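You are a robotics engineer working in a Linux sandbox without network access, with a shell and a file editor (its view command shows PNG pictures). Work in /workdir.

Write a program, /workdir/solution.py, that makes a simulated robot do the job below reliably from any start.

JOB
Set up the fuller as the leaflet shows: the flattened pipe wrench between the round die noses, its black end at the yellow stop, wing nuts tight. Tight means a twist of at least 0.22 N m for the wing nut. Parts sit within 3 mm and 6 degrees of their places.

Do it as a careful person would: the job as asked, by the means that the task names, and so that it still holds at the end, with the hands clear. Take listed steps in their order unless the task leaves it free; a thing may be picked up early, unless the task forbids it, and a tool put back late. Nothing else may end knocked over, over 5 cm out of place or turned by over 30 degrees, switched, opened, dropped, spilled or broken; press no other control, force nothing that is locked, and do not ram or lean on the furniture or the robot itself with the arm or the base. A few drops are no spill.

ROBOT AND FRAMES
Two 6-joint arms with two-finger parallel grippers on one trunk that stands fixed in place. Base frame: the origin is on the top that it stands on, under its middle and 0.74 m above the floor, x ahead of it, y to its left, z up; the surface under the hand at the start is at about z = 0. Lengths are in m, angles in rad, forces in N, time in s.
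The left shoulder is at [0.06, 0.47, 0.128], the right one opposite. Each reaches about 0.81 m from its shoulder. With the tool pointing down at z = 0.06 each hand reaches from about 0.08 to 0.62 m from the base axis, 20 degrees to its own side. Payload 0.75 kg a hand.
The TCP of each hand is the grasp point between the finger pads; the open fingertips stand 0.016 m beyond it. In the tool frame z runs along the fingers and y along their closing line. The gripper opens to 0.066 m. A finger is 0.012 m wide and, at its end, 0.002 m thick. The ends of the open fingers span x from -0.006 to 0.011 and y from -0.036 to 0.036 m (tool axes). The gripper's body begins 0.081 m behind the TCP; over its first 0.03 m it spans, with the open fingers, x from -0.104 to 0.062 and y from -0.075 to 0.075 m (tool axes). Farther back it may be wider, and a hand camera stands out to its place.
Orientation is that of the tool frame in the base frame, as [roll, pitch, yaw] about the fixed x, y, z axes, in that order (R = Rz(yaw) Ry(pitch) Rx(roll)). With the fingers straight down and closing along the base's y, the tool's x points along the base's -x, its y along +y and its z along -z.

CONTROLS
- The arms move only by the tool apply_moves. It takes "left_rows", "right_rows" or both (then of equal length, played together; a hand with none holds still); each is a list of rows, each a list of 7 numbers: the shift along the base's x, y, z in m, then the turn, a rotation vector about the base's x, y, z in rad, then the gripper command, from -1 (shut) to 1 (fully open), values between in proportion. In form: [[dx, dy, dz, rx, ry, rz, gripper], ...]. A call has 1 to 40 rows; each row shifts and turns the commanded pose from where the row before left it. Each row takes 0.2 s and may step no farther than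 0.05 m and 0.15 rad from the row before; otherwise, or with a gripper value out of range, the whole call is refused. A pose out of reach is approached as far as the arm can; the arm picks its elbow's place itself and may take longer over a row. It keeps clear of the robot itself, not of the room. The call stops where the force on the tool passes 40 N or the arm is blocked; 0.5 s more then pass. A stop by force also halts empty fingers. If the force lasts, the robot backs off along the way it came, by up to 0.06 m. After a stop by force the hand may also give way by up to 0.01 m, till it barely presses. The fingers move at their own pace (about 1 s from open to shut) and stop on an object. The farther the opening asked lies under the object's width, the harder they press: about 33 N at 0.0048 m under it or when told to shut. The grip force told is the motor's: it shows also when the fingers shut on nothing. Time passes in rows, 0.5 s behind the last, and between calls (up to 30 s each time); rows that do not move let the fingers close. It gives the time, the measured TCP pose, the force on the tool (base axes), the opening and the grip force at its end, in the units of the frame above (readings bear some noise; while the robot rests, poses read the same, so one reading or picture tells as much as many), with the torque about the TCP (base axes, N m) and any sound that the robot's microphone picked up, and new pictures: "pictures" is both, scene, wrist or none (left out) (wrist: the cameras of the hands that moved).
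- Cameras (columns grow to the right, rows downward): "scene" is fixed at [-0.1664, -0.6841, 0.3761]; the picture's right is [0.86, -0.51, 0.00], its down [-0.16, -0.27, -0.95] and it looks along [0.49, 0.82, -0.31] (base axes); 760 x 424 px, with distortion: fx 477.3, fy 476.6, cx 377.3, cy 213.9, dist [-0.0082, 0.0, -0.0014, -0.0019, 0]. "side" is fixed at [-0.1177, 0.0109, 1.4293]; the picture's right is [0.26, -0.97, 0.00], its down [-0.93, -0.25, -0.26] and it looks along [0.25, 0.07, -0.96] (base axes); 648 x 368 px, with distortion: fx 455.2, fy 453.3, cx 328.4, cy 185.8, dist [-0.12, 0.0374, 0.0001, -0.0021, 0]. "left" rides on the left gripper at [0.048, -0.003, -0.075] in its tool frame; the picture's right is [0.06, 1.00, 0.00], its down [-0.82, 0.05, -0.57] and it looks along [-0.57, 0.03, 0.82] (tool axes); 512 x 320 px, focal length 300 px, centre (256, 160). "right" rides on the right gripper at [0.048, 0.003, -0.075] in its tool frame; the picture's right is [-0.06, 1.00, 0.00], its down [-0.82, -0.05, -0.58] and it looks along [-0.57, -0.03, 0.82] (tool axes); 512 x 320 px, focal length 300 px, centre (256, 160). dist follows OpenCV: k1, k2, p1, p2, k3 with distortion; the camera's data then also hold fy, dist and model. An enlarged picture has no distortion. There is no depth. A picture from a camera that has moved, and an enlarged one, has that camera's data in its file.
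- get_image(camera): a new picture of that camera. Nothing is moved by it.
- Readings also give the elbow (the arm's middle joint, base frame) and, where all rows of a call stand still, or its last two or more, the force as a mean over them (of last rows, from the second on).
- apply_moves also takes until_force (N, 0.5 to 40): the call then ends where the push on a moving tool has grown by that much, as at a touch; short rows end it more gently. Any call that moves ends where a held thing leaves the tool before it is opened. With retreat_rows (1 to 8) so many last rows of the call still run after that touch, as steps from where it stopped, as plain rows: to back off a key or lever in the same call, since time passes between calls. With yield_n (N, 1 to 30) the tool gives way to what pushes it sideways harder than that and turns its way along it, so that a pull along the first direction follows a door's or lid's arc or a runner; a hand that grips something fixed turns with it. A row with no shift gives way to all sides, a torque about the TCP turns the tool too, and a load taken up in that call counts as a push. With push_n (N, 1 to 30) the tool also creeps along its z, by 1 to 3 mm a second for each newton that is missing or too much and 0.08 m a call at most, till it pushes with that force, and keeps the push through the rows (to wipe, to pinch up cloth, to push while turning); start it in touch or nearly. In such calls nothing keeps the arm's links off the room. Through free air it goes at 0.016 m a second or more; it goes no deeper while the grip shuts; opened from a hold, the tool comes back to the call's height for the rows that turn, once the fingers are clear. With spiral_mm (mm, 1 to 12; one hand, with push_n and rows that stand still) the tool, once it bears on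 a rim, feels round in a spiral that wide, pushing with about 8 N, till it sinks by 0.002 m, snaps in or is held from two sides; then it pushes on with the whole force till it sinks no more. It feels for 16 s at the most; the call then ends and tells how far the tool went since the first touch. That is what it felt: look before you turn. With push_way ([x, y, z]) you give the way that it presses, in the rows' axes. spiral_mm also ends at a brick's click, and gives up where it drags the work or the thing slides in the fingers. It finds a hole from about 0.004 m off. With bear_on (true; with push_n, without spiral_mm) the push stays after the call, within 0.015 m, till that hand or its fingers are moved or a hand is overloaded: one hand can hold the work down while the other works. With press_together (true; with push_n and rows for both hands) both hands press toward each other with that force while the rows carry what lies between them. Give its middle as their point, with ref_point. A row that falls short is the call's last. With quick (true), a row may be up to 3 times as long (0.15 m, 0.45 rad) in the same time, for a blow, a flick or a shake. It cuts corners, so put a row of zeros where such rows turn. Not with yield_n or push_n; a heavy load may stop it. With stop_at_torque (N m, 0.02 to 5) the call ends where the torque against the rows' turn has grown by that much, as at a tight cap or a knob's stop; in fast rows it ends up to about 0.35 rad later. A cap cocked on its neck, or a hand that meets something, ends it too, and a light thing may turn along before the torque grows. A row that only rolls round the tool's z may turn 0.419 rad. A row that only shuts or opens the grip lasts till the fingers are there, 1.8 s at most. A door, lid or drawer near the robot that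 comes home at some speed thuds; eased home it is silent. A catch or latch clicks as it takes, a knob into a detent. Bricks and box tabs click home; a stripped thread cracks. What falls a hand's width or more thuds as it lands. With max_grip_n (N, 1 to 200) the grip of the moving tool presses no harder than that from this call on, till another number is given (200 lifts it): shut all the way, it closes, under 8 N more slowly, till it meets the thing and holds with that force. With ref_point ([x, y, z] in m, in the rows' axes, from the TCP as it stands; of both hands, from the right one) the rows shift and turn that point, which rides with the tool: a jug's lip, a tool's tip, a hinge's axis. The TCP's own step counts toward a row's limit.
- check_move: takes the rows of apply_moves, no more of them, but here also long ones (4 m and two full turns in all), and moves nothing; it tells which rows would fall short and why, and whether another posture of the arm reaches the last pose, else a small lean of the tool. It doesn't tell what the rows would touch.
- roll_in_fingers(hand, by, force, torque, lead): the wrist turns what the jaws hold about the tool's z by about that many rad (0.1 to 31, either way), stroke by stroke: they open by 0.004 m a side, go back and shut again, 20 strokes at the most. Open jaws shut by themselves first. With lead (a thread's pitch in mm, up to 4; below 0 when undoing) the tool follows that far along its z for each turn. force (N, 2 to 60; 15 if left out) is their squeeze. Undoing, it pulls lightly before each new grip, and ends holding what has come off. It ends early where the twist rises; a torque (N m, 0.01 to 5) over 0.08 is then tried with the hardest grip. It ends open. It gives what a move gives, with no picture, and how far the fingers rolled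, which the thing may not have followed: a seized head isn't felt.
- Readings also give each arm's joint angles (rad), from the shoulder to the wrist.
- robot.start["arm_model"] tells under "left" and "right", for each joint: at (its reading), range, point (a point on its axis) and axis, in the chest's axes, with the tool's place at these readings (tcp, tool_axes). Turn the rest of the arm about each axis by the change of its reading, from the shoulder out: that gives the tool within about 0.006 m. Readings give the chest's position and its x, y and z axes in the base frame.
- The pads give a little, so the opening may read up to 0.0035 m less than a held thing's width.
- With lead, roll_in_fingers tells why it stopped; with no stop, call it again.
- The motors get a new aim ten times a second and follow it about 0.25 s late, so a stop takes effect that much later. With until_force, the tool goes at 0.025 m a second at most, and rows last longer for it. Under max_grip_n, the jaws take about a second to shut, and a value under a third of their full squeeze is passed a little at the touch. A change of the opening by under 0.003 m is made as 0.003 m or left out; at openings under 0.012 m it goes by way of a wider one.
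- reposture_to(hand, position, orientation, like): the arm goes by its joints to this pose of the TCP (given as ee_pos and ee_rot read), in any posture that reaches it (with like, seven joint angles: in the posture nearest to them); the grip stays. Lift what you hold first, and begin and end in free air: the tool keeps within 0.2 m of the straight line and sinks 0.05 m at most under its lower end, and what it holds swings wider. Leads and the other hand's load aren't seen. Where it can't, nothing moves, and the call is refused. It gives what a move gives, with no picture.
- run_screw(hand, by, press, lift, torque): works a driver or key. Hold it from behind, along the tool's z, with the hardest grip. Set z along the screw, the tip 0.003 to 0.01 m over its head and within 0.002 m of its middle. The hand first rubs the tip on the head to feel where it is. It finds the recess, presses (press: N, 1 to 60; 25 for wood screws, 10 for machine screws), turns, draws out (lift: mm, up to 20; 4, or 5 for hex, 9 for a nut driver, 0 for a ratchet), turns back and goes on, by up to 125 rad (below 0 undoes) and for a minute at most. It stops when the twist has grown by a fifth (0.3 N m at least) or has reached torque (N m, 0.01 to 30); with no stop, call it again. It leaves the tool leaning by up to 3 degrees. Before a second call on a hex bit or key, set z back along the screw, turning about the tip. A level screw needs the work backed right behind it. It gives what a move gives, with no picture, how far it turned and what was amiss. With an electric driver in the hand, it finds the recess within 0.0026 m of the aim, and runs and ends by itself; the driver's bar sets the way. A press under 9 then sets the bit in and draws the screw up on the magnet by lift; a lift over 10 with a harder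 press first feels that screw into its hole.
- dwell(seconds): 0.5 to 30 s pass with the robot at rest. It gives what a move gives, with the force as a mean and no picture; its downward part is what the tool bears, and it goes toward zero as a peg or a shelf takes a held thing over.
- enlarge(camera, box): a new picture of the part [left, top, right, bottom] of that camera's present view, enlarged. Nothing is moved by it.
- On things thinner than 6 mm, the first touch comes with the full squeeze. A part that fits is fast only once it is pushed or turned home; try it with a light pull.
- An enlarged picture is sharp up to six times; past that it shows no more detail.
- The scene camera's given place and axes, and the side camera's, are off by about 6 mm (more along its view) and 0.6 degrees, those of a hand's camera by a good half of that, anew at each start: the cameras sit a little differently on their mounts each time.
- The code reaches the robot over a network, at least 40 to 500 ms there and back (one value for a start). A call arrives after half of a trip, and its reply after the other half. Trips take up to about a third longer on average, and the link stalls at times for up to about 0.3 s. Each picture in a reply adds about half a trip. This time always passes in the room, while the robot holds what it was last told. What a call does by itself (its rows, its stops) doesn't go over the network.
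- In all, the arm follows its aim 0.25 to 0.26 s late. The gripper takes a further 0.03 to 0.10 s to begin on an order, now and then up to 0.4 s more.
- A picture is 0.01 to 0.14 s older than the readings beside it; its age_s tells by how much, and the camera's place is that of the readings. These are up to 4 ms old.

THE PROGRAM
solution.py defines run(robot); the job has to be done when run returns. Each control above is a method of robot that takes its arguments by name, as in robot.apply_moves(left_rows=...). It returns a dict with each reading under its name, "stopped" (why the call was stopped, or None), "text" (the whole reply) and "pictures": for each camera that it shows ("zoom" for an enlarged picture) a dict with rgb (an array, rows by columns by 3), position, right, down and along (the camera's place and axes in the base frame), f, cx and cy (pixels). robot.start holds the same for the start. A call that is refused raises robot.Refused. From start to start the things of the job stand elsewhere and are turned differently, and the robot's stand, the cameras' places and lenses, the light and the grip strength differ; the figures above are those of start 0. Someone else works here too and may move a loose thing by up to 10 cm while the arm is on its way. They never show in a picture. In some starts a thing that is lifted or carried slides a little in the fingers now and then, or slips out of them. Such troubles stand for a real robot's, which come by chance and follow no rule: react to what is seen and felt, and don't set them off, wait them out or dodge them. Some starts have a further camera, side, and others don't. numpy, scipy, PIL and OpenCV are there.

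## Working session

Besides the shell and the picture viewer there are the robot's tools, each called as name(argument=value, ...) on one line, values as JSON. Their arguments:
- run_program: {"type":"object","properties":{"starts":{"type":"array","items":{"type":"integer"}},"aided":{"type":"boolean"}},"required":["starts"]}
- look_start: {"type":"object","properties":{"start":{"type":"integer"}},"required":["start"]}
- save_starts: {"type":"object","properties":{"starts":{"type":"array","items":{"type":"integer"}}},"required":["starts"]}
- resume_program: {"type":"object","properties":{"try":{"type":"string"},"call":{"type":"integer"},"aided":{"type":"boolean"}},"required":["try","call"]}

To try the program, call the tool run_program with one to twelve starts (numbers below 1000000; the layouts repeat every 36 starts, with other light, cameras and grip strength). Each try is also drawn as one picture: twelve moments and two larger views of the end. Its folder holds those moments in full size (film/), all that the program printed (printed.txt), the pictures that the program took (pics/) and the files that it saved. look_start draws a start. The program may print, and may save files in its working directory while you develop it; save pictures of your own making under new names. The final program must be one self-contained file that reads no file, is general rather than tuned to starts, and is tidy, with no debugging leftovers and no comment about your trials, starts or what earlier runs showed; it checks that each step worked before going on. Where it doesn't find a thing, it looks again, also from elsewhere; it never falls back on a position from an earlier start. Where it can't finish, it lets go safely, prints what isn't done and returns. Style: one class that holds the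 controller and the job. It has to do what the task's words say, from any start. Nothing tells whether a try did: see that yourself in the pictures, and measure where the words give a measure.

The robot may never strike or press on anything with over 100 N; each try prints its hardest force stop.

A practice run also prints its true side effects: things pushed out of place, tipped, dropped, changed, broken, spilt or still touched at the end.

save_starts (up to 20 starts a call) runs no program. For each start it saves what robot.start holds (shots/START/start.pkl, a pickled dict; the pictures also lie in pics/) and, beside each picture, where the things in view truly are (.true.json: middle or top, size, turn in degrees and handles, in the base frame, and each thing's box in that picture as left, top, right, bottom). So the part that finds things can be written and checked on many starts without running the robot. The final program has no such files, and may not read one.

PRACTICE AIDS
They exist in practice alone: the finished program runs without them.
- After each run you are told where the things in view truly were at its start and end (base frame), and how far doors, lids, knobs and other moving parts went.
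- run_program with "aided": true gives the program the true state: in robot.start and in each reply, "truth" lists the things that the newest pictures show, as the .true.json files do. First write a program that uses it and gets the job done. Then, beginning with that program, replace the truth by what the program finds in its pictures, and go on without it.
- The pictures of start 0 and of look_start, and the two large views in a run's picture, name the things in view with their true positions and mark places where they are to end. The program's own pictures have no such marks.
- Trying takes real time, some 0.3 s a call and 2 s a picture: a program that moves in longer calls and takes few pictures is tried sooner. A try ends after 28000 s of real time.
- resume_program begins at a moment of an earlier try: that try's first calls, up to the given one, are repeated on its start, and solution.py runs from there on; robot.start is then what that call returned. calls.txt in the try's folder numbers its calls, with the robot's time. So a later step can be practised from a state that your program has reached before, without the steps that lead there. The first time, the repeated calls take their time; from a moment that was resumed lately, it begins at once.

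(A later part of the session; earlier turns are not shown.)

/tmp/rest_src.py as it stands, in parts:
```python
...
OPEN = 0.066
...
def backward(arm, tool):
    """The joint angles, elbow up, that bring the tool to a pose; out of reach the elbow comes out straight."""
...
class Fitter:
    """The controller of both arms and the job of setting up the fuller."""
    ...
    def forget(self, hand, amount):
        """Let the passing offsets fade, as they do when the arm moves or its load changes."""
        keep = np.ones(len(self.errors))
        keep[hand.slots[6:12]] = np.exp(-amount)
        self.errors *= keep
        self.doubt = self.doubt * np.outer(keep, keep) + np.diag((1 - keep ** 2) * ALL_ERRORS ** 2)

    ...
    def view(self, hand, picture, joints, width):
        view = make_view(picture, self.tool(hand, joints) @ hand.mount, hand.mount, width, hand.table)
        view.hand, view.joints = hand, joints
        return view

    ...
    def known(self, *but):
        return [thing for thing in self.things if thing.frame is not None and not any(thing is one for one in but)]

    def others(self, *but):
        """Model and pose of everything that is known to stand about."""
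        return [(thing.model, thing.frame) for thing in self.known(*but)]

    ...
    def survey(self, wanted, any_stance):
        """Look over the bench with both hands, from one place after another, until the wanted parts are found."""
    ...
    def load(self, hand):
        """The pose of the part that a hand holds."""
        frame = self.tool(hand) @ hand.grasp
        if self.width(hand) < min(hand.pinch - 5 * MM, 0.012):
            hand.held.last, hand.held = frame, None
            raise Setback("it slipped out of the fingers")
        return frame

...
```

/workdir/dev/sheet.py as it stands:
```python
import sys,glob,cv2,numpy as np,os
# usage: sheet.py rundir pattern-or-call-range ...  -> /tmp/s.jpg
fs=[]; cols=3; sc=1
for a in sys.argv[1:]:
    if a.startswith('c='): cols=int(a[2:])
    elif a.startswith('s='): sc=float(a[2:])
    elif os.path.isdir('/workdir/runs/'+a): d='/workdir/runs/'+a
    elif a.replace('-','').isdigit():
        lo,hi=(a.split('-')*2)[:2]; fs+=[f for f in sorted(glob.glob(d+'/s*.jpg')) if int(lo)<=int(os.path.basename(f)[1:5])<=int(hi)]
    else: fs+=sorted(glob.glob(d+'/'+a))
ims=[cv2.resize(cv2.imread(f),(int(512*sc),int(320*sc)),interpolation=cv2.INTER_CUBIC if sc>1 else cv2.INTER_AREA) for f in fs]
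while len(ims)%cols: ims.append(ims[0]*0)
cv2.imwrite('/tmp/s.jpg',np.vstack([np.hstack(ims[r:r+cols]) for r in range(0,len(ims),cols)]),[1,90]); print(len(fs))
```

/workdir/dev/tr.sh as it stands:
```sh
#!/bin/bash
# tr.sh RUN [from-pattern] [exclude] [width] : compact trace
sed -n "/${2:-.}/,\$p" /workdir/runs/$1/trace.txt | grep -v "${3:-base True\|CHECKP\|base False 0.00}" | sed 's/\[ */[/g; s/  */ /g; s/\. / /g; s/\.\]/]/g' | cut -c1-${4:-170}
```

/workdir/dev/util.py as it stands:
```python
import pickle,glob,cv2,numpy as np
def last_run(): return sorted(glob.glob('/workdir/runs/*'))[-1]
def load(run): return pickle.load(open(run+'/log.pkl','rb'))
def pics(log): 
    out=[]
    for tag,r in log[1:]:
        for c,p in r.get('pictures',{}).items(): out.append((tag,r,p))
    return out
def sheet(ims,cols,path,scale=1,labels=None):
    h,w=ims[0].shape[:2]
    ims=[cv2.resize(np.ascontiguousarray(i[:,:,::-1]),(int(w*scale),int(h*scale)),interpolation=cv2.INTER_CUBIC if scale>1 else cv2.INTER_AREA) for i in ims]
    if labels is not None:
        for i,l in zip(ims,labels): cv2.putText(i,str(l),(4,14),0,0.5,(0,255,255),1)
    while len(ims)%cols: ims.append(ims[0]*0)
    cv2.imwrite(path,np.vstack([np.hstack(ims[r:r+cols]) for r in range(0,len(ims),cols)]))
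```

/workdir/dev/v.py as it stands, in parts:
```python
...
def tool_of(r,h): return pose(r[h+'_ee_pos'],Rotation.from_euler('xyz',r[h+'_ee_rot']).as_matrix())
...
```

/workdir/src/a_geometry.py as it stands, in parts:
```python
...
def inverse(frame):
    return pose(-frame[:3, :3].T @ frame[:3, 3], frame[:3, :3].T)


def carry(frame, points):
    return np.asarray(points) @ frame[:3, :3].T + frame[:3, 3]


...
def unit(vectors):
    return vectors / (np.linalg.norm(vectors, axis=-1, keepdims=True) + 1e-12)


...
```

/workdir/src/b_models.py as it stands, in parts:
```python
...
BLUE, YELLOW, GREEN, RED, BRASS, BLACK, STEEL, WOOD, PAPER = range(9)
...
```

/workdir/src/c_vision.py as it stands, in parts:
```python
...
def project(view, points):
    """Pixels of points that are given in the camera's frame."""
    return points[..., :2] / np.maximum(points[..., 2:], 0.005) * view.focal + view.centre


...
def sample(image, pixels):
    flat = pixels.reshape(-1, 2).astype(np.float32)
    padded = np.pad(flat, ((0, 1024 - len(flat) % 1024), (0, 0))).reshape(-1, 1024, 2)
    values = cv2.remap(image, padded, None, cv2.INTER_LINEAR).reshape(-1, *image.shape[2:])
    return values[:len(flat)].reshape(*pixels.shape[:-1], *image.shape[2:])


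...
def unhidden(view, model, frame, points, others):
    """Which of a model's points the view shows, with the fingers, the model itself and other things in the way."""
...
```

```bash
cd /workdir && cat src/a_geometry.py src/c_vision.py
```

```text
import itertools
from collections import Counter
from contextlib import suppress
from types import SimpleNamespace as Record

import cv2
import numpy as np
from scipy.spatial import ConvexHull, cKDTree
from scipy.spatial.transform import Rotation

MM = 0.001
DEG = np.pi / 180
X, Y, Z = np.eye(3)


# ---------------------------------------------------------------- poses (4 x 4 matrices)

def turn(vector):
    return cv2.Rodrigues(np.asarray(vector, float))[0]


def turn_vector(matrix):
    return Rotation.from_matrix(matrix).as_rotvec()


def pose(place=(0, 0, 0), axes=None):
    result = np.eye(4)
    result[:3, 3] = place
    if axes is not None:
        result[:3, :3] = axes
    return result


def spun(vector):
    return pose(axes=turn(vector))


def inverse(frame):
    return pose(-frame[:3, :3].T @ frame[:3, 3], frame[:3, :3].T)


def carry(frame, points):
    return np.asarray(points) @ frame[:3, :3].T + frame[:3, 3]


def nudged(frame, step):
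    """The frame shifted by step[:3] and turned about its own origin by step[3:]."""
    step = np.r_[step, np.zeros(6 - len(step))]
    return pose(frame[:3, 3] + step[:3], turn(step[3:]) @ frame[:3, :3])


def gap(start, end):
    """The step that nudges start onto end."""
    return np.r_[end[:3, 3] - start[:3, 3], turn_vector(end[:3, :3] @ start[:3, :3].T)]


def raised(frame, height):
    return nudged(frame, Z * height)


def backed(frame, distance):
    return frame @ pose(-Z * distance)


def heading(frame):
    """The frame stood upright, with its x keeping its compass direction."""
    return pose(frame[:3, 3], turn(Z * np.arctan2(frame[1, 0], frame[0, 0])))


def skew(vector):
    return np.cross(np.eye(3), vector)


def length(vector):
    return float(np.linalg.norm(vector))


def unit(vectors):
    return vectors / (np.linalg.norm(vectors, axis=-1, keepdims=True) + 1e-12)


# ---------------------------------------------------------------- shapes built of convex solids

def solid(points_mm, paint):
    points = np.asarray(points_mm, float) * MM
    hull = ConvexHull(points)
    _, first, face_of = np.unique(hull.equations.round(6) + 0.0, axis=0, return_index=True, return_inverse=True)
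    return Record(points=points, hull=hull, planes=hull.equations[first], face_of=face_of.ravel(), paint=paint)


def block(xs, ys, zs, paint):
    return solid(list(itertools.product(xs, ys, zs)), paint)


def circle(radius, sides=32):
    angles = np.arange(sides) * 2 * np.pi / sides
    return radius * np.c_[np.cos(angles), np.sin(angles)]


def post(x, y, rings, paint, sides=32):
    """An upright round solid through rings of (radius, height)."""
    return solid([(x + u, y + v, z) for radius, z in rings for u, v in circle(radius, sides)], paint)


def collar(x, inner, outer, zs, paint):
    """Four walls round a rectangular opening; inner and outer are half sizes."""
    walls = [block((x + s * inner[0], x + s * outer[0]), (-outer[1], outer[1]), zs, paint) for s in (1, -1)]
    return walls + [block((x - inner[0], x + inner[0]), (s * inner[1], s * outer[1]), zs, paint) for s in (1, -1)]


def depth_in(piece, points):
    return -(points @ piece.planes[:, :3].T + piece.planes[:, 3]).max(axis=1)


def covered(solids, points):
    return np.any([depth_in(piece, points) > 0 for piece in solids] + [np.zeros(len(points), bool)], axis=0)


def edge_samples(piece, others, spacing):
    """Rows of point, direction and the two face normals, along those edges of a solid that show."""
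    rows = []
    for facet, corners in enumerate(piece.hull.simplices):
        for corner, neighbour in enumerate(piece.hull.neighbors[facet]):
            one, two = piece.face_of[facet], piece.face_of[neighbour]
            if one < two:
                a, b = piece.points[np.delete(corners, corner)]
                count = int(length(b - a) / spacing + 0.4321) or 1
                for share in (np.arange(count) + 0.5) / count:
                    rows.append(np.r_[a + share * (b - a), unit(b - a), piece.planes[one, :3], piece.planes[two, :3]])
    rows = np.array(rows)
    points, normals, hair = rows[:, :3], (rows[:, 6:9], rows[:, 9:]), 0.03 * MM
    alike = [other for other in others if other.paint == piece.paint]
    shows = np.zeros(len(rows), bool)
    for normal, other in (normals, normals[::-1]):
        outward = unit(other - normal * (other * normal).sum(axis=1, keepdims=True))
        bare = ~covered(others, points + hair * (normal - 3 * outward))
        flush = covered(alike, points + hair * (3 * outward - normal)) & ~covered(others, points + hair * (3 * outward + normal))
        shows |= bare & ~flush
    return rows[shows]


def face_samples(piece, others, spacing):
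    """Rows of point and normal, spread evenly over the bare faces of a solid."""
    corners = piece.points[piece.hull.simplices]
    areas = np.linalg.norm(np.cross(corners[:, 1] - corners[:, 0], corners[:, 2] - corners[:, 0]), axis=1) / 2
    count = int(areas.sum() / spacing ** 2) + 4
    facets = np.searchsorted(np.cumsum(areas), (np.arange(count) + 0.5) / count * areas.sum())
    u, v = np.sqrt(np.arange(1, count + 1) * 0.7548777 % 1), np.arange(1, count + 1) * 0.5698403 % 1
    points = np.einsum("nk,nkd->nd", np.c_[1 - u, u * (1 - v), u * v], corners[facets])
    normals = piece.hull.equations[facets, :3]
    return np.c_[points, normals][~covered(others, points + 0.03 * MM * normals)]


def shape(solids, bores=(), spacing=2.0):
    """A thing's model. Bores are the mouths of round holes: (x, y, z, radius, 1 if facing up or else -1)."""
    spacing *= MM
    edges, faces = [], []
    for piece in solids:
        others = [other for other in solids if other is not piece]
        edges.append(np.insert(edge_samples(piece, others, spacing), 12, piece.paint, axis=1))
        faces.append(np.insert(face_samples(piece, others, 1.5 * spacing), 6, piece.paint, axis=1))
    faces, ring = np.vstack(faces), np.c_[circle(1, 24), np.zeros(24)]
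    for x, y, z, radius, facing in bores:
        centre = np.array([x, y, z]) * MM
        edges.append(np.c_[centre + radius * MM * ring, np.cross(Z, ring), np.tile(facing * Z, (24, 1)), -ring, np.full(24, solids[0].paint)])
        faces = faces[np.linalg.norm(faces[:, :3] - centre, axis=1) > radius * MM]
    edges = np.vstack(edges)
    corners = np.vstack([piece.points for piece in solids])
    skin = np.vstack([edges[:, :3], faces[:, :3]])
    skin = skin[np.unique((skin / (1.5 * spacing)).round(), axis=0, return_index=True)[1]]
    return Record(solids=solids, edges=edges, smooth=(edges[:, 6:9] * edges[:, 9:12]).sum(axis=1) > 0.9, faces=faces, skin=skin,
                  corners=corners[ConvexHull(corners).vertices], middle=faces[:, :3].mean(axis=0), spacing=spacing)


def lowest(model, frame):
    return carry(frame, model.corners)[:, 2].min()


def distance_to(solids, points):
    """About how far each point is from the nearest of the solids; below zero inside."""
    return -np.max([depth_in(piece, points) for piece in solids], axis=0)


def hidden(solids, points, eye):
    """Which points have one of the solids between them and the eye."""
    result = np.zeros(len(points), bool)
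    for piece in solids:
        near = points @ piece.planes[:, :3].T + piece.planes[:, 3] + 0.05 * MM
        far = piece.planes[:, :3] @ eye + piece.planes[:, 3] + 0.05 * MM
        share = near / np.where(near == far, 1e-12, near - far)
        enter = np.where(near > 0, np.where(far > 0, 2, share), 0).max(axis=1)
        leave = np.where((near <= 0) & (far > 0), share, 1).min(axis=1)
        result |= enter < leave
    return result


# ---------------------------------------------------------------- pictures

# Each paint against the table's colour: mean and spread of warmth, greenness and lightness (logarithms).
PAINTS = {BLUE: ((-0.66, -0.06, -0.45), (0.11, 0.04, 0.3)), YELLOW: ((0.4, 0.15, -0.25), (0.14, 0.06, 0.3)),
          GREEN: ((-0.3, 0.17, -0.48), (0.1, 0.06, 0.3)), RED: ((0.24, -0.3, -0.45), (0.16, 0.08, 0.3)),
          BRASS: ((0.38, 0.09, -0.25), (0.11, 0.055, 0.35)), BLACK: ((-0.31, -0.06, -0.68), (0.1, 0.04, 0.2)),
          STEEL: ((-0.29, -0.04, -0.18), (0.1, 0.035, 0.25)), WOOD: ((0.11, -0.035, -0.38), (0.06, 0.03, 0.2)),
          PAPER: ((-0.3, -0.03, 0.25), (0.08, 0.035, 0.2))}


def camera_of(picture):
    u, _, v = np.linalg.svd(np.c_[picture["right"], picture["down"], picture["along"]])
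    return pose(picture["position"], u @ v)


def project(view, points):
    """Pixels of points that are given in the camera's frame."""
    return points[..., :2] / np.maximum(points[..., 2:], 0.005) * view.focal + view.centre


def rays(view, pixels):
    return np.c_[(pixels - view.centre) / view.focal, np.ones(len(pixels))] @ view.frame[:3, :3].T


def on_level(view, pixels, height):
    """Where the pixels' rays meet a level plane."""
    ways = rays(view, pixels)
    return view.frame[:3, 3] + ways * (height - view.frame[2, 3]) / np.minimum(ways[:, 2:], -0.02)


def sample(image, pixels):
    flat = pixels.reshape(-1, 2).astype(np.float32)
    padded = np.pad(flat, ((0, 1024 - len(flat) % 1024), (0, 0))).reshape(-1, 1024, 2)
    values = cv2.remap(image, padded, None, cv2.INTER_LINEAR).reshape(-1, *image.shape[2:])
    return values[:len(flat)].reshape(*pixels.shape[:-1], *image.shape[2:])


def finger_points(points, side, width):
    return (points + Y * width / 2) * (1, side, 1)


def make_view(picture, frame, mount, width, table):
    """A hand camera's picture, prepared for fitting. Mount is the camera's pose in the tool frame."""
    rgb = cv2.GaussianBlur(picture["rgb"].astype(np.float32), (0, 0), 0.8) / np.float32(table)
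    view = Record(rgb=rgb, focal=picture["f"], centre=np.array([picture["cx"], picture["cy"]]) - 0.5, frame=frame, blurred={})
    free = np.ones(rgb.shape[:2], np.uint8)
    for side, points in itertools.product(BOTH, FINGER):
        pixels = project(view, carry(inverse(mount), finger_points(points, side, width)))
        cv2.fillConvexPoly(free, cv2.convexHull(pixels.round().astype(np.int32)), 0)
    view.free = cv2.erode(free, np.ones((5, 5), np.uint8), borderValue=0).astype(np.float32)
    red, green, blue = np.moveaxis(np.log(rgb + 0.01), 2, 0)
    view.tones = np.dstack([red - blue, green - (red + blue) / 2, (red + green + blue) / 3])
    view.likeness = {paint: 1 / (1 + ((((view.tones - np.float32(mean)) / np.float32(spread)) ** 2).sum(axis=2) / 4) ** 3)
                     for paint, (mean, spread) in PAINTS.items()}
    return view


def likeness(view, pixels, paints):
    """How well the picture matches each row's paint at that row's pixels."""
    result = np.zeros(pixels.shape[:-1], np.float32)
    for paint in np.unique(paints).astype(int):
        result[paints == paint] = sample(view.likeness[paint], pixels[paints == paint])
    return result


def unhidden(view, model, frame, points, others):
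    """Which of a model's points the view shows, with the fingers, the model itself and other things in the way."""
    seen = carry(inverse(view.frame) @ frame, points)
    shown = (seen[:, 2] > 0.02) & (sample(view.free, project(view, seen)) > 0.99)
    for other, place in [(model, frame)] + list(others):
        into = inverse(place)
        shown[shown] = ~hidden(other.solids, carry(into @ frame, points[shown]), carry(into, view.frame[:3, 3]))
    return shown


def outline(view, model, frame, others=()):
    """The edge samples that a view shows: their points and pixels, outward normals in the picture, and paints."""
    edges = model.edges
    to_eye = carry(inverse(frame), view.frame[:3, 3]) - edges[:, :3]
    first, second = (to_eye * edges[:, 6:9]).sum(axis=1) > 0, (to_eye * edges[:, 9:12]).sum(axis=1) > 0
    keep = np.where(model.smooth, first != second, first | second)
    keep[keep] = unhidden(view, model, frame, edges[keep, :3], others)
    edges, into = edges[keep], inverse(view.frame) @ frame
    pixels, ahead, outside = (project(view, carry(into, edges[:, :3] + 1e-4 * way))
                              for way in (0, edges[:, 3:6], edges[:, 6:9] + edges[:, 9:12]))
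    normals = unit(ahead - pixels)[:, ::-1] * (1, -1)
    normals *= np.where((normals * (outside - pixels)).sum(axis=1, keepdims=True) < 0, -1, 1)
    weights = np.clip(np.linalg.norm(ahead - pixels, axis=1) * model.spacing / 1e-4 / 4, 0.05, 1)
    return Record(points=edges[:, :3], pixels=pixels, normals=normals, paints=edges[:, 12], rim=(first != second)[keep], weights=weights)


def seek(view, line, reach):
    """For each edge sample, the offset (px) along its normal to the likeliest edge in the picture, and the trust in it."""
    steps = np.arange(-reach - 2, reach + 2.01, 0.5)
    pixels = line.pixels[:, None] + steps[:, None] * line.normals[:, None]
    along = line.normals[:, None, ::-1] * (1, -1)
    profile = sum(sample(view.rgb, pixels + shift * along) for shift in (-1.5, 0, 1.5)) / 3
    slope = np.linalg.norm(profile[:, 2:] - profile[:, :-2], axis=2)
    before, peak, after = slope[:, 2:-4], slope[:, 3:-3], slope[:, 4:-2]
    painted = likeness(view, pixels, line.paints)
    inner, outer = painted[:, :-8], painted[:, 8:]
    match = np.where(line.rim[:, None], inner * (1 - 0.6 * outer), 0.7 * np.maximum(inner, outer))
    trust = peak ** 2 / (peak ** 2 + 0.02 ** 2) * (0.2 + 0.8 * match) * (peak >= before) * (peak > after)
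    trust *= sample(view.free, pixels[:, 4:-4]) > 0.99
    best = (trust * np.exp(-0.5 * (steps[4:-4] / (0.6 * reach)) ** 2)).argmax(axis=1)
    rows = np.arange(len(best))
    before, peak, after = before[rows, best], peak[rows, best], after[rows, best]
    return steps[4:-4][best] + 0.25 * (before - after) / np.minimum(before - 2 * peak + after, -1e-9), trust[rows, best]


def pull(view, points, normals, pivot):
    """How far (px) points move along their normals for each part of a step of their thing about the pivot."""
    seen = carry(inverse(view.frame), points)
    slope = (np.c_[normals, -(normals * seen[:, :2]).sum(axis=1) / seen[:, 2]] * view.focal / seen[:, 2:]) @ view.frame[:3, :3].T
    return np.c_[slope, np.cross(points - pivot, slope)]


def spread_of(*sigmas):
    """The information matrix of independent errors."""
    return np.diag(1 / np.hstack(sigmas) ** 2)


def fit(view, model, frame, expected, prior, reaches=(6, 4, 3, 2, 2), others=()):
    """Pull a model from a first pose onto a view's edges, held by the prior to the pose that is expected."""
    seen, support, count = np.zeros((6, 6)), 0.0, 0.0
    for reach in reaches:
        line = outline(view, model, frame, others)
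        count = line.weights.sum()
        if count < 3:
            return Record(frame=frame, seen=np.zeros((6, 6)), support=0.0, count=count)
        offsets, trust = seek(view, line, reach)
        slopes = pull(view, carry(frame, line.points), line.normals, frame[:3, 3])
        noise = 1.0 + 0.25 * reach
        step = np.zeros(6)
        for scale in (0.6 * reach, 0.35 * reach, 0.3 * reach):
            misses = offsets - slopes @ step
            weights = line.weights * trust / (1 + (misses / scale) ** 2) ** 2 / noise ** 2
            seen = slopes.T @ (slopes * weights[:, None])
            step = np.linalg.solve(seen + prior, slopes.T @ (weights * offsets) + prior @ gap(frame, expected))
        frame = nudged(frame, step)
        support = (line.weights * trust * np.exp(-0.5 * (misses / 0.9) ** 2)).sum() / count
    return Record(frame=frame, seen=seen, support=support, count=count)


def coverage(view, model, frame, others=()):
    """The share of a model's shown faces that have their paint, and the share of its front that is shown."""
    to_eye = unit(carry(inverse(frame), view.frame[:3, 3]) - model.faces[:, :3])
    facing = (to_eye * model.faces[:, 3:6]).sum(axis=1)
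    faces, facing = model.faces[facing > 0], facing[facing > 0]
    shown = unhidden(view, model, frame, faces[:, :3], others)
    if not shown.any():
        return 0.0, 0.0
    pixels = project(view, carry(inverse(view.frame) @ frame, faces[shown, :3]))
    return np.average(likeness(view, pixels, faces[shown, 6]), weights=facing[shown]), facing[shown].sum() / facing.sum()


def slide(view, model, frame, reach, others=(), count=1):
    """Scores and poses, best first, that lay the model on the picture when it is shifted across it by up to reach px."""
    line = outline(view, model, frame, others)
    line = Record(**{name: values[::len(line.pixels) // 120 + 1] for name, values in vars(line).items()})
    if len(line.pixels) < 6:
        return []
    level = int(np.clip(np.log2(reach / 6), 0, 3))
    step = 1.25 * 2 ** level
    offsets = step * np.arange(-(reach // step), reach // step + 1)
    shifts = np.dstack(np.meshgrid(offsets, offsets))
    pixels = line.pixels[:, None, None] + shifts
    normals = line.normals[:, None, None] * max(step, 1.6)
    if level not in view.blurred:
        view.blurred[level] = cv2.GaussianBlur(view.rgb, (0, 0), 0.35 * step)
    contrast = np.linalg.norm(np.subtract(*sample(view.blurred[level], np.array([pixels + 0.7 * normals, pixels - 0.7 * normals]))), axis=-1)
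    inner, outer = likeness(view, pixels - normals, line.paints), likeness(view, pixels + normals, line.paints)
    match = np.where(line.rim[:, None, None], inner * (1 - 0.6 * outer), 0.7 * np.maximum(inner, outer))
    free = sample(view.free, pixels) * line.weights[:, None, None]
    scores = (free * contrast / (contrast + 0.06) * (0.2 + 0.8 * match)).sum(axis=0) / (free.sum(axis=0) + 0.3 * line.weights.sum())
    peaks = np.flatnonzero(scores >= cv2.dilate(scores, np.ones((5, 5))))
    depth = carry(inverse(view.frame) @ frame, line.points)[:, 2].mean()
    return [(scores.flat[peak], nudged(frame, view.frame[:3, :2] @ shifts.reshape(-1, 2)[peak] * depth / view.focal))
            for peak in peaks[np.argsort(-scores.ravel()[peaks])[:count]]]


def refit(view, model, expected, firm, loose, others, guesses=()):
    """The model fitted where it is expected under the firm prior; or round there under the loose one, if that fits clearly better."""
    stayed = fit(view, model, expected, expected, firm, (5, 3, 2, 2), others)
    starts = [expected, *guesses] + [frame for _, frame in slide(view, model, expected, 30, others, 2)]
    moved = max((fit(view, model, start, expected, loose, (12, 8, 5, 3, 2, 2), others) for start in starts), key=lambda one: one.support)
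    stayed.note = moved.note = "%.2f %.2f%s" % (stayed.support, moved.support, " SLID" * bool(moved.support > stayed.support + 0.08))  # dev
    return moved if moved.support > stayed.support + 0.08 else stayed


def patches(view, paint, others):
    """The middle and the area (px) of each patch of a paint that none of the known things accounts for."""
    mask = ((view.likeness[paint] > 0.5) & (view.free > 0.5)).astype(np.uint8)
    for model, frame in others:
        for piece in model.solids:
            seen = carry(inverse(view.frame) @ frame, piece.points)
            if seen[:, 2].max() > 0.05:
                corners = cv2.convexHull(np.clip(project(view, seen), -9e3, 9e3).round().astype(np.int32))
                cv2.fillConvexPoly(mask, corners, 0)
                cv2.polylines(mask, [corners], True, 0, 5)
    mask = cv2.morphologyEx(cv2.morphologyEx(mask, cv2.MORPH_CLOSE, np.ones((3, 3))), cv2.MORPH_OPEN, np.ones((3, 3)))
    _, _, stats, middles = cv2.connectedComponentsWithStats(mask)
    return list(zip(middles[1:], stats[1:, cv2.CC_STAT_AREA]))


def table_colour(pictures):
    pixels = np.vstack([picture["rgb"][:80:2, ::2].reshape(-1, 3) for picture in pictures]).astype(float) + 1
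    warmth = np.log(pixels[:, 0] / pixels[:, 2])
    counts, bounds = np.histogram(warmth, np.arange(-0.1, 0.9, 0.01))
    commonest = bounds[np.convolve(counts, np.ones(9), "same").argmax()]
    return np.median(pixels[abs(warmth - commonest) < 0.08], axis=0)


def find_leaflet(views):
    """The pose at which the leaflet's front covers the most paper, and has the least just outside its rim."""
    across, up = (grid.ravel() for grid in np.meshgrid(np.linspace(-1.1, 1.1, 12), np.linspace(-0.1, 1.1, 8)))
    foot, top = np.array(LEAFLET_PROFILE[:2]) * MM
    points = np.c_[foot[0] + up * (top[0] - foot[0]), across * LEAFLET_HALF_WIDTH * MM, up * top[1]]
    inside = (abs(across) < 1) & (up > 0) & (up < 1)
    best, spans = np.array([0.62, 0.0, 0.0]), np.array([0.21, 0.35, 35 * DEG])
    for _ in range(3):
        trials = best + spans * np.array(list(itertools.product(np.linspace(-1, 1, 11), repeat=3)))
        placed = np.array([carry(pose((x, y, 0), turn(Z * yaw)), points) for x, y, yaw in trials])
        scores = np.zeros(len(trials))
        for view in views:
            pixels = project(view, carry(inverse(view.frame), placed))
            paper = sample(cv2.blur(cv2.dilate(view.likeness[PAPER], np.ones((5, 5))), (13, 13)), pixels)
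            scores += (sample(view.free, pixels) * np.where(inside, paper - 0.4, -0.7 * paper)).sum(axis=1)
        best, spans = trials[scores.argmax()], spans / 3.5
    return pose((*best[:2], 0), turn(Z * best[2])) if scores.max() > 5 else None


def fit_mount(pictures, mount, width):
    """The camera's true pose in the tool frame, from the outline of the open fingers in its pictures."""
    grey = cv2.GaussianBlur(np.mean([picture["rgb"].mean(axis=2) for picture in pictures], axis=0).astype(np.float32), (0, 0), 0.7)
    view = Record(focal=pictures[0]["f"], centre=np.array([pictures[0]["cx"], pictures[0]["cy"]]) - 0.5, frame=np.eye(4))
    shares = np.linspace(0.1, 0.9, 12)[:, None]
    lines = [(side, finger_points(a + shares * (b - a), side, width)) for side in BOTH for a, b in FINGER_LINES]
    points, prior = np.vstack([line for _, line in lines]), spread_of([4 * MM] * 3, [0.3 * DEG] * 3)
    tool = inverse(mount)
    for reach in (36, 30, 20, 12, 8, 4, 3, 2):
        pixels = project(view, carry(tool, points))
        ends = pixels.reshape(len(lines), -1, 2)
        normals = np.repeat(unit(ends[:, -1] - ends[:, 0])[:, ::-1] * (1, -1) * [[side] for side, _ in lines], len(shares), axis=0)
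        steps = np.arange(-reach, reach + 0.01, 0.25)
        places = pixels[:, None] + steps[:, None] * normals[:, None]
        profile, inside = sample(grey, places), sample(np.ones_like(grey), places) > 0.99
        rise = np.log((profile[:, 6:] + 1) / (profile[:, :-6] + 1)) * inside[:, 6:] * inside[:, :-6]
        rise = rise if reach > 4 else rise * (profile[:, 6:] + profile[:, :-6])
        offsets, found = steps[3:-3][rise.argmax(axis=1)], rise.max(axis=1) > 0.3 * np.median(rise.max(axis=1))
        slopes, step = pull(view, carry(tool, points), normals, np.zeros(3)), np.zeros(6)
        about_camera = np.r_[np.zeros(3), gap(tool, inverse(mount))[3:]]
        about_camera[:3] = (inverse(mount) @ inverse(tool))[:3, 3]
        for scale in (1.0, 0.4, 0.2, 0.1):
            weights = found / (1 + ((offsets - slopes @ step) / (scale * reach + 0.2)) ** 2) ** 2
            step = np.linalg.solve(slopes.T @ (slopes * weights[:, None]) + prior, slopes.T @ (weights * offsets) + prior @ about_camera)
        tool = pose(step[:3], turn(step[3:])) @ tool
    return inverse(tool)
```

```bash
cd /workdir && dev/tr.sh 024_start42 "CHECKPOINT wing nut" "base True\|base False 0.00\|stroke\|snug\|nut [0-9]" 150 | tail -70
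```

```text
263 412s sight wing nut p0.50 0.25 [0.7 -0.2 0.2 1.9 -1.6 2.7]
263 412s SETBACK it is not where it was
264 413s CHECKPOINT wing nut
267 416s sight wing nut p0.62 0.45 [0.4 -0.3 0 0.4 -0.7 -3.9]
267 416s CHECKPOINT wing nut
271 448s LEG wing nut left 3.97 True 20.40 40.00
274 456s sight wing nut p0.63 0.42 [0.2 -1.4 0.2 1.1 -1.3 -2.7]
276 458s sight wing nut p0.54 0.31 [-0.3 -0.2 0.4 2.7 1.1 0 ]
282 464s sight wing nut p0.40 0.19 [0.2 0.6 0.3 -0.8 0.9 0.9]
282 464s SETBACK it is not where it was
284 467s CHECKPOINT wing nut
289 478s sight wing nut p0.59 0.41 [0.4 1.7 -0.6 -0.6 0.3 3.8]
292 481s sight wing nut p0.91 0.64 [-0.4 1.4 -0.6 0.3 0 3.4]
292 481s CHECKPOINT wing nut
294 481s LEG wing nut right 9.35 True 20.40 0.00
297 508s sight wing nut p0.70 0.40 [0.3 -0.5 0.6 -0.7 1.1 0.7]
299 510s sight wing nut p0.58 0.31 [-0 -0.3 0.2 -2 -2.9 0.1]
302 514s sight wing nut p0.19 0.09 [0.2 -0.3 -0.5 -1.6 -4.5 -3.1]
302 514s SETBACK it is not where it was
304 516s CHECKPOINT wing nut
307 520s sight wing nut p0.59 0.41 [0.1 0.6 -0.8 -1 0 -5.9]
310 523s sight wing nut p0.90 0.66 [0 0.8 -0.7 0.2 0 1.3]
310 523s CHECKPOINT wing nut
312 523s LEG wing nut right 12.01 True 44.00 0.00
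315 557s sight wing nut p0.49 0.25 [0.2 0.2 0.2 2.6 -2.9 5.6]
315 557s SETBACK it is not where it was
316 559s CHECKPOINT wing nut
319 562s sight wing nut p0.61 0.45 [0.3 0.4 -0 0.1 -0.8 -2 ]
319 562s CHECKPOINT wing nut
323 594s LEG wing nut left 12.96 True 20.40 40.00
326 602s sight wing nut p0.61 0.39 [0.3 -1.4 0.3 3.4 -0.9 -5.8]
329 606s sight wing nut p0.56 0.34 [-0 0.5 0.6 -0.6 0.4 0.3]
333 610s sight wing nut p0.40 0.21 [-0.2 0.6 0.1 1.1 -0.4 3.8]
334 612s grip wing nut [0.5 0 1.6 1.9 3.6 2.1] 19.60 20.40
339 622s hover [0.8 -2.4 37.4 -3.5 -16.5 11.5]
342 626s hover [-1.6 0.5 13.6 0.5 3.6 2 ]
344 628s lower [0.2 0.3 -0.4 5.9 -3.4 4.7] [-0.7 -2.1 6.7]
344 628s seated [0.2 0.3 -0.4 5.9 -3.4 4.7]
348 633s CHECKPOINT wing nut
427 798s stopped stopped in row 15 (left hand): the torque grew by the amount asked; the commanded pose is now the measured one
433 805s CHECKPOINT wing nut
437 811s LEG wing nut right 0.36 True 20.40 0.00
440 817s sight wing nut p0.62 0.38 [0.3 -1.2 0.8 -0.3 -1.2 8.9]
442 820s sight wing nut p0.55 0.28 [0 -0.1 0 0.3 -3.2 0.9]
445 823s sight wing nut p0.35 0.16 [-0.2 0.1 -0.3 1.2 0.9 1.3]
445 823s SETBACK it is not where it was
447 826s CHECKPOINT wing nut
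450 830s sight wing nut p0.63 0.43 [-0.4 0.9 -0.8 0.2 -0.6 -5.8]
450 830s CHECKPOINT wing nut
452 830s LEG wing nut right 3.01 True 44.00 0.00
455 835s sight wing nut p0.52 0.28 [0.2 -0.2 0.2 1.9 -1.4 3.8]
455 835s SETBACK it is not where it was
456 836s CHECKPOINT wing nut
459 840s sight wing nut p0.62 0.44 [0.1 -0.1 -0 -0 -1 2.2]
459 840s CHECKPOINT wing nut
461 840s LEG wing nut right 9.40 True 20.40 0.00
464 848s sight wing nut p0.63 0.37 [0.1 -0.5 0.7 -1.3 1 3.3]
466 850s sight wing nut p0.55 0.29 [0 -0.1 0.2 3 -4.9 0.3]
469 854s sight wing nut p0.36 0.17 [-0.3 0.3 -0.7 0.6 3.1 1.9]
469 854s SETBACK it is not where it was
471 857s CHECKPOINT wing nut
474 861s sight wing nut p0.63 0.44 [-0.1 0.9 -0.8 -0.1 -0.4 -1.4]
474 861s CHECKPOINT wing nut
476 861s LEG wing nut right 12.02 True 44.00 0.00
479 874s sight wing nut p0.51 0.26 [0.1 -0.6 0.1 1 -1 -1.9]
479 874s SETBACK it is not where it was
480 876s CHECKPOINT wing nut
483 878s sight wing nut p0.60 0.41 [-0.1 -0.1 0 0 -0.6 -1.2]
486 882s sight wing nut p0.90 0.64 [-0 0.2 -0.1 0.6 -0.3 -1.7]
490 886s END cpu 307.26
```

```bash
cd /workdir && ls runs/024_start42 | grep -v "^s0\|^c0" ; tail -40 runs/024_start42/printed.txt; cat dev/v.py
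```

```text
calls.txt
film
film.png
glides.pkl
log.pkl
pics
printed.txt
solution.py
trace.txt
Not done: wing nut, long die (wing nut: it is not where it was).
import sys,time; sys.path.insert(0,'/workdir/dev')
from util import *
for f in('a_geometry','b_models','c_vision'): exec(compile(open(f'/workdir/src/{f}.py').read(),f,'exec'))
def tool_of(r,h): return pose(r[h+'_ee_pos'],Rotation.from_euler('xyz',r[h+'_ee_rot']).as_matrix())
def hand_pics(L,h): return [(tag,r,r['pictures'][h] if h in r['pictures'] else r['pictures']['zoom']) for tag,r in L[1:] if h in r.get('pictures',{}) or ('zoom' in r.get('pictures',{}) and r.get('hand')==h and tag[0]=='Z')]
def draw(view,items,sc=1,others=()):
    im=np.clip(255*(np.clip(view.rgb,0,9)*np.array([.72,.6,.44]))**0.8,0,255).astype(np.uint8); im=cv2.resize(im,None,fx=sc,fy=sc,interpolation=cv2.INTER_CUBIC)
    for m,T in items:
        for u in (outline(view,m,T,others).pixels+.5)*sc-.5: cv2.circle(im,(int(u[0]*16),int(u[1]*16)),8,(255,0,255),-1,cv2.LINE_AA,4)
    return im
def setup(L,h):
    P=[x for x in hand_pics(L,h) if x[2]['f']<301 and x[1][h+'_width']>0.064]
    m0=inverse(tool_of(P[0][1],h))@camera_of(P[0][2]); m=fit_mount([p for _,_,p in P[:6]],m0,0.066)
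    px=np.vstack([p['rgb'][:90:3,::3].reshape(-1,3) for _,_,p in P[:9]]).astype(float); k=(px[:,0]>px[:,2]*1.08)
    return m0,m,table_colour([p for _,_,p in P[:9]])
_src=''.join(open(f).read() for f in sorted(glob.glob('/workdir/src/[d-y]*.py'))); open('/tmp/rest_src.py','w').write(_src); exec(compile(_src,'/tmp/rest_src.py','exec'))
def truth_frames(st):
    out=[]
    for t in st['truth']:
        n=t['name']; k={'die guide':('guide',90),'stock rest':('rest',90),'flattened pipe wrench':('wrench',-90),'spacer sleeve':('sleeve',0),'wing nut':('nut',0),'short round-nosed die':('short',90),'long round-nosed die':('long',90),'leaflet':('leaflet',90)}.get(n)
        if k is None: continue
        T=pose([*t['centre'][:2],0.004 if k[0] in('short','long') else 0],turn(Z*(t['yaw']+k[1])*DEG))
        if k[0]=='wrench': T=T@pose([0,-0.011,0])
        out.append((k[0],T))
        if k[0]=='short': out.append(('rack',pose([t['centre'][0]+.035,t['centre'][1]-.04,0])))
    return out
def calibrated(d):
    L=load(d); st=L[0][1]; F=Fitter(Record(start=st)); V=[]
    t=[t for t in st['truth'] if t['name'].startswith('short round')][0]['centre']; F.base.frame=pose([t[0]+.031,t[1]+.28,0])
    for hand in F.hands:
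        m0,hand.mount,hand.table=setup(L,hand.name)
        for tag,r,p in hand_pics(L,hand.name):
            V.append(F.view(hand,p,backward(hand.arm,tool_of(r,hand.name)),r[hand.name+'_width'])); V[-1].tag=tag
    for rnd in(0,1):
        F.doubt=np.diag(ALL_ERRORS**2); n=0
        for v in V:
            F.forget(v.hand,9); v.frame=F.tool(v.hand,v.joints)@v.hand.mount
            if coverage(v,F.base.model,F.base.frame)[1]>.3 and (rnd or v.tag=='survey'): n+=F.anchor(v,reach=0 if rnd else 45)
    for v in V: F.forget(v.hand,9); v.frame=F.tool(v.hand,v.joints)@v.hand.mount
    return F,V,truth_frames(st)
```

```bash
cd /workdir && python3 dev/sheet.py 024_start42 437-456 310 c=3 s=1
```

```text
6
```

View /tmp/s.jpg

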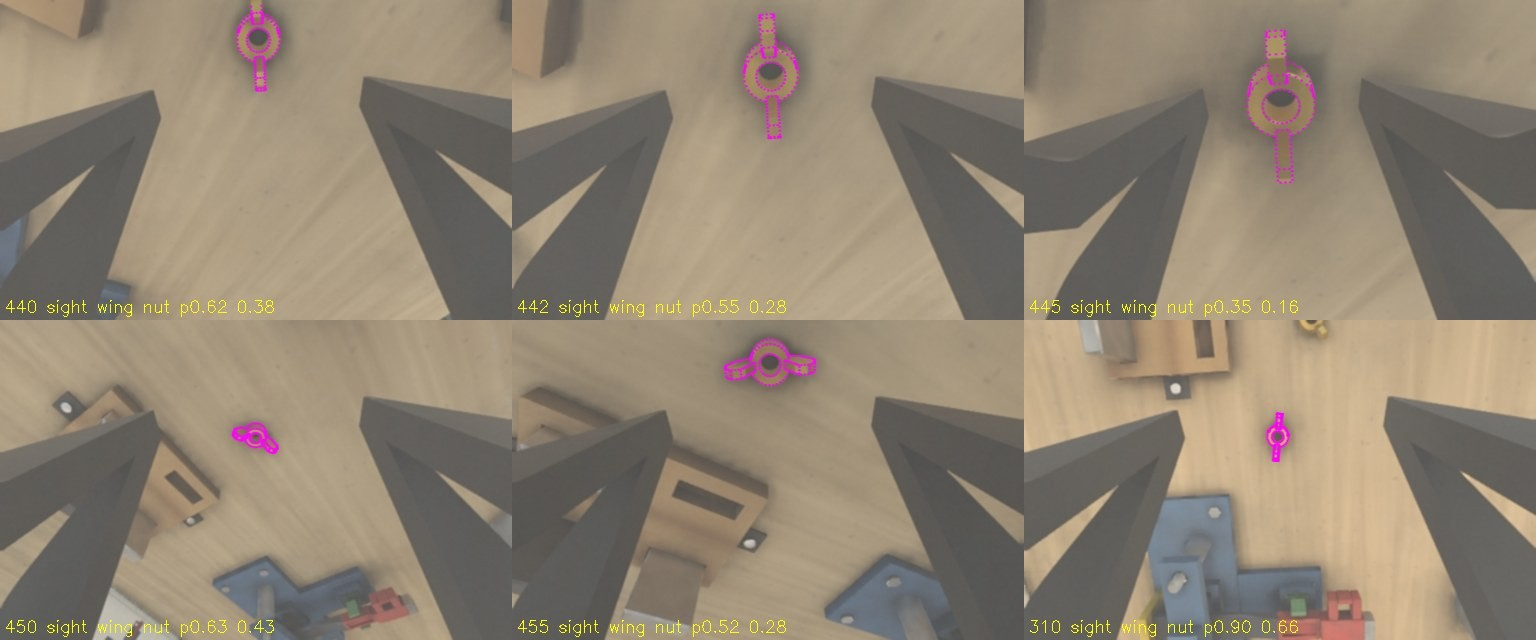

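```bash
cd /workdir && ls runs/024_start42/pics | head -20; ls runs/024_start42/pics | wc -l; ls shots | wc -l; ls shots/5/pics; cat dev/util.py; ls runs | sed 's/_.*//' | sort | uniq -c | tr '\n' ' '
```

```text
000_left.json
000_left.png
000_right.json
000_right.png
000_scene.json
000_scene.png
000_side.json
000_side.png
006_left.json
006_left.png
008_left.json
008_left.png
011_left.json
011_left.png
013_left.json
013_left.png
016_left.json
016_left.png
018_left.json
018_left.png
224
36
000_left.json
000_left.png
000_left.true.json
000_right.json
000_right.png
000_right.true.json
000_scene.json
000_scene.png
000_scene.true.json
000_side.json
000_side.png
000_side.true.json
import pickle,glob,cv2,numpy as np
def last_run(): return sorted(glob.glob('/workdir/runs/*'))[-1]
def load(run): return pickle.load(open(run+'/log.pkl','rb'))
def pics(log): 
    out=[]
    for tag,r in log[1:]:
        for c,p in r.get('pictures',{}).items(): out.append((tag,r,p))
    return out
def sheet(ims,cols,path,scale=1,labels=None):
    h,w=ims[0].shape[:2]
    ims=[cv2.resize(np.ascontiguousarray(i[:,:,::-1]),(int(w*scale),int(h*scale)),interpolation=cv2.INTER_CUBIC if scale>1 else cv2.INTER_AREA) for i in ims]
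    if labels is not None:
        for i,l in zip(ims,labels): cv2.putText(i,str(l),(4,14),0,0.5,(0,255,255),1)
    while len(ims)%cols: ims.append(ims[0]*0)
    cv2.imwrite(path,np.vstack([np.hstack(ims[r:r+cols]) for r in range(0,len(ims),cols)]))
     12 008       3 009       4 010       2 011       1 012       2 013       4 014       1 015       1 016       1 017       1 018       1 019       1 020       8 021       6 022       3 023      12 024 
```

```bash
cd /workdir && cat > dev/t_col.py <<'EOF'
exec(open('/workdir/dev/v.py').read())
import json,os
def survey_views(d):
    """Views of the first look round, with the state after the survey."""
    L=load(d); c=sorted(glob.glob(d+'/c*.pkl'))[0]; n0=int(os.path.basename(c)[1:5])
    F=Fitter.__new__(Fitter); vars(F).update(pickle.load(open(c,'rb'))); V=[]
    for i,(name,kw,r) in enumerate(L[:n0+1]):
        if i==0: continue
        for hand in F.hands:
            p=r.get('pictures',{}).get(hand.name)
            if p is None: continue
            p=dict(p); p['rgb']=cv2.imread('%s/pics/%03d_%s.png'%(d,i,hand.name))[:,:,::-1]
            F.forget(hand,9); v=F.view(hand,p,backward(hand.arm,tool_of(r,hand.name)),OPEN); v.raw=p['rgb']; V.append(v)
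    return F,V
def colours(F,V,hand):
    out={}
    for v in V:
        if v.hand is not hand: continue
        for th in F.known():
            if th is F.trunk: continue
            m=th.model; to_eye=unit(carry(inverse(th.frame),v.frame[:3,3])-m.faces[:,:3]); f=m.faces[(to_eye*m.faces[:,3:6]).sum(1)>0.3]
            sh=unhidden(v,m,th.frame,f[:,:3],F.others(th)); f=f[sh]
            if not len(f): continue
            px=project(v,carry(inverse(v.frame)@th.frame,f[:,:3])); c=sample(v.raw.astype(np.float32),px)
            for paint in np.unique(f[:,6]): out.setdefault(int(paint),[]).append(c[f[:,6]==paint])
        out.setdefault('fing',[]).append(v.raw[(cv2.erode((v.free<0.5).astype(np.uint8),np.ones((15,15)))>0)][::50].astype(np.float32))
    return {k:np.median(np.vstack(c),axis=0) for k,c in out.items()}
if __name__=='__main__':
    np.set_printoptions(linewidth=220,suppress=True,precision=2)
    R=[]
    for d in sorted(glob.glob('/workdir/runs/02[14]_*')):
        if not glob.glob(d+'/c*.pkl'): continue
        try: F,V=survey_views(d)
        except Exception as e: print(d,e); continue
        for hand in F.hands:
            C=colours(F,V,hand); C['table']=hand.table; R.append((d[-11:],hand.name,C))
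            def tone(c):
                r,g,b=np.log(c/hand.table+.01); return np.array([r-b,g-(r+b)/2,(r+g+b)/3])
            print(d[-11:],hand.name[0],hand.table.round(),'fing',C['fing'].round(),tone(C['fing']),'blue',tone(C[BLUE]),'brass',tone(C[BRASS]) if BRASS in C else '','paper',tone(C[PAPER]) if PAPER in C else '')
    pickle.dump(R,open('/tmp/cols.pkl','wb'))
EOF
python3 dev/t_col.py
```

```text
/workdir/runs/021_start0 'NoneType' object is not subscriptable
/workdir/runs/021_start1 'NoneType' object is not subscriptable
/workdir/runs/021_start2 'NoneType' object is not subscriptable
/workdir/runs/021_start20 'NoneType' object is not subscriptable
/workdir/runs/021_start25 'NoneType' object is not subscriptable
/workdir/runs/021_start29 'NoneType' object is not subscriptable
/workdir/runs/021_start4 'NoneType' object is not subscriptable
/workdir/runs/021_start5 'NoneType' object is not subscriptable
/workdir/runs/024_start36 'NoneType' object is not subscriptable
/workdir/runs/024_start37 'NoneType' object is not subscriptable
/workdir/runs/024_start38 'NoneType' object is not subscriptable
/workdir/runs/024_start40 'NoneType' object is not subscriptable
/workdir/runs/024_start41 'NoneType' object is not subscriptable
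/workdir/runs/024_start42 'NoneType' object is not subscriptable
/workdir/runs/024_start44 'NoneType' object is not subscriptable
/workdir/runs/024_start45 'NoneType' object is not subscriptable
/workdir/runs/024_start46 'NoneType' object is not subscriptable
/workdir/runs/024_start48 'NoneType' object is not subscriptable
/workdir/runs/024_start56 'NoneType' object is not subscriptable
/workdir/runs/024_start61 'NoneType' object is not subscriptable[ WARN:0@0.564] global loadsave.cpp:275 findDecoder imread_('/workdir/runs/021_start0/pics/005_left.png'): can't open/read file: check file path/integrity
[ WARN:0@0.599] global loadsave.cpp:275 findDecoder imread_('/workdir/runs/021_start1/pics/005_left.png'): can't open/read file: check file path/integrity
[ WARN:0@0.609] global loadsave.cpp:275 findDecoder imread_('/workdir/runs/021_start2/pics/003_left.png'): can't open/read file: check file path/integrity
[ WARN:0@0.626] global loadsave.cpp:275 findDecoder imread_('/workdir/runs/021_start20/pics/005_left.png'): can't open/read file: check file path/integrity
[ WARN:0@0.732] global loadsave.cpp:275 findDecoder imread_('/workdir/runs/021_start25/pics/005_left.png'): can't open/read file: check file path/integrity
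[ WARN:0@0.905] global loadsave.cpp:275 findDecoder imread_('/workdir/runs/021_start29/pics/005_left.png'): can't open/read file: check file path/integrity
[ WARN:0@1.143] global loadsave.cpp:275 findDecoder imread_('/workdir/runs/021_start4/pics/005_left.png'): can't open/read file: check file path/integrity
[ WARN:0@1.193] global loadsave.cpp:275 findDecoder imread_('/workdir/runs/021_start5/pics/003_left.png'): can't open/read file: check file path/integrity
[ WARN:0@1.217] global loadsave.cpp:275 findDecoder imread_('/workdir/runs/024_start36/pics/005_left.png'): can't open/read file: check file path/integrity
[ WARN:0@1.246] global loadsave.cpp:275 findDecoder imread_('/workdir/runs/024_start37/pics/005_left.png'): can't open/read file: check file path/integrity
[ WARN:0@1.283] global loadsave.cpp:275 findDecoder imread_('/workdir/runs/024_start38/pics/005_left.png'): can't open/read file: check file path/integrity
[ WARN:0@1.326] global loadsave.cpp:275 findDecoder imread_('/workdir/runs/024_start40/pics/005_left.png'): can't open/read file: check file path/integrity
[ WARN:0@1.376] global loadsave.cpp:275 findDecoder imread_('/workdir/runs/024_start41/pics/005_left.png'): can't open/read file: check file path/integrity
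[ WARN:0@1.430] global loadsave.cpp:275 findDecoder imread_('/workdir/runs/024_start42/pics/005_left.png'): can't open/read file: check file path/integrity
[ WARN:0@1.465] global loadsave.cpp:275 findDecoder imread_('/workdir/runs/024_start44/pics/005_left.png'): can't open/read file: check file path/integrity
[ WARN:0@1.503] global loadsave.cpp:275 findDecoder imread_('/workdir/runs/024_start45/pics/005_left.png'): can't open/read file: check file path/integrity
[ WARN:0@1.539] global loadsave.cpp:275 findDecoder imread_('/workdir/runs/024_start46/pics/005_left.png'): can't open/read file: check file path/integrity
[ WARN:0@1.575] global loadsave.cpp:275 findDecoder imread_('/workdir/runs/024_start48/pics/005_left.png'): can't open/read file: check file path/integrity
[ WARN:0@1.621] global loadsave.cpp:275 findDecoder imread_('/workdir/runs/024_start56/pics/005_left.png'): can't open/read file: check file path/integrity
[ WARN:0@1.665] global loadsave.cpp:275 findDecoder imread_('/workdir/runs/024_start61/pics/003_left.png'): can't open/read file: check file path/integrity
```

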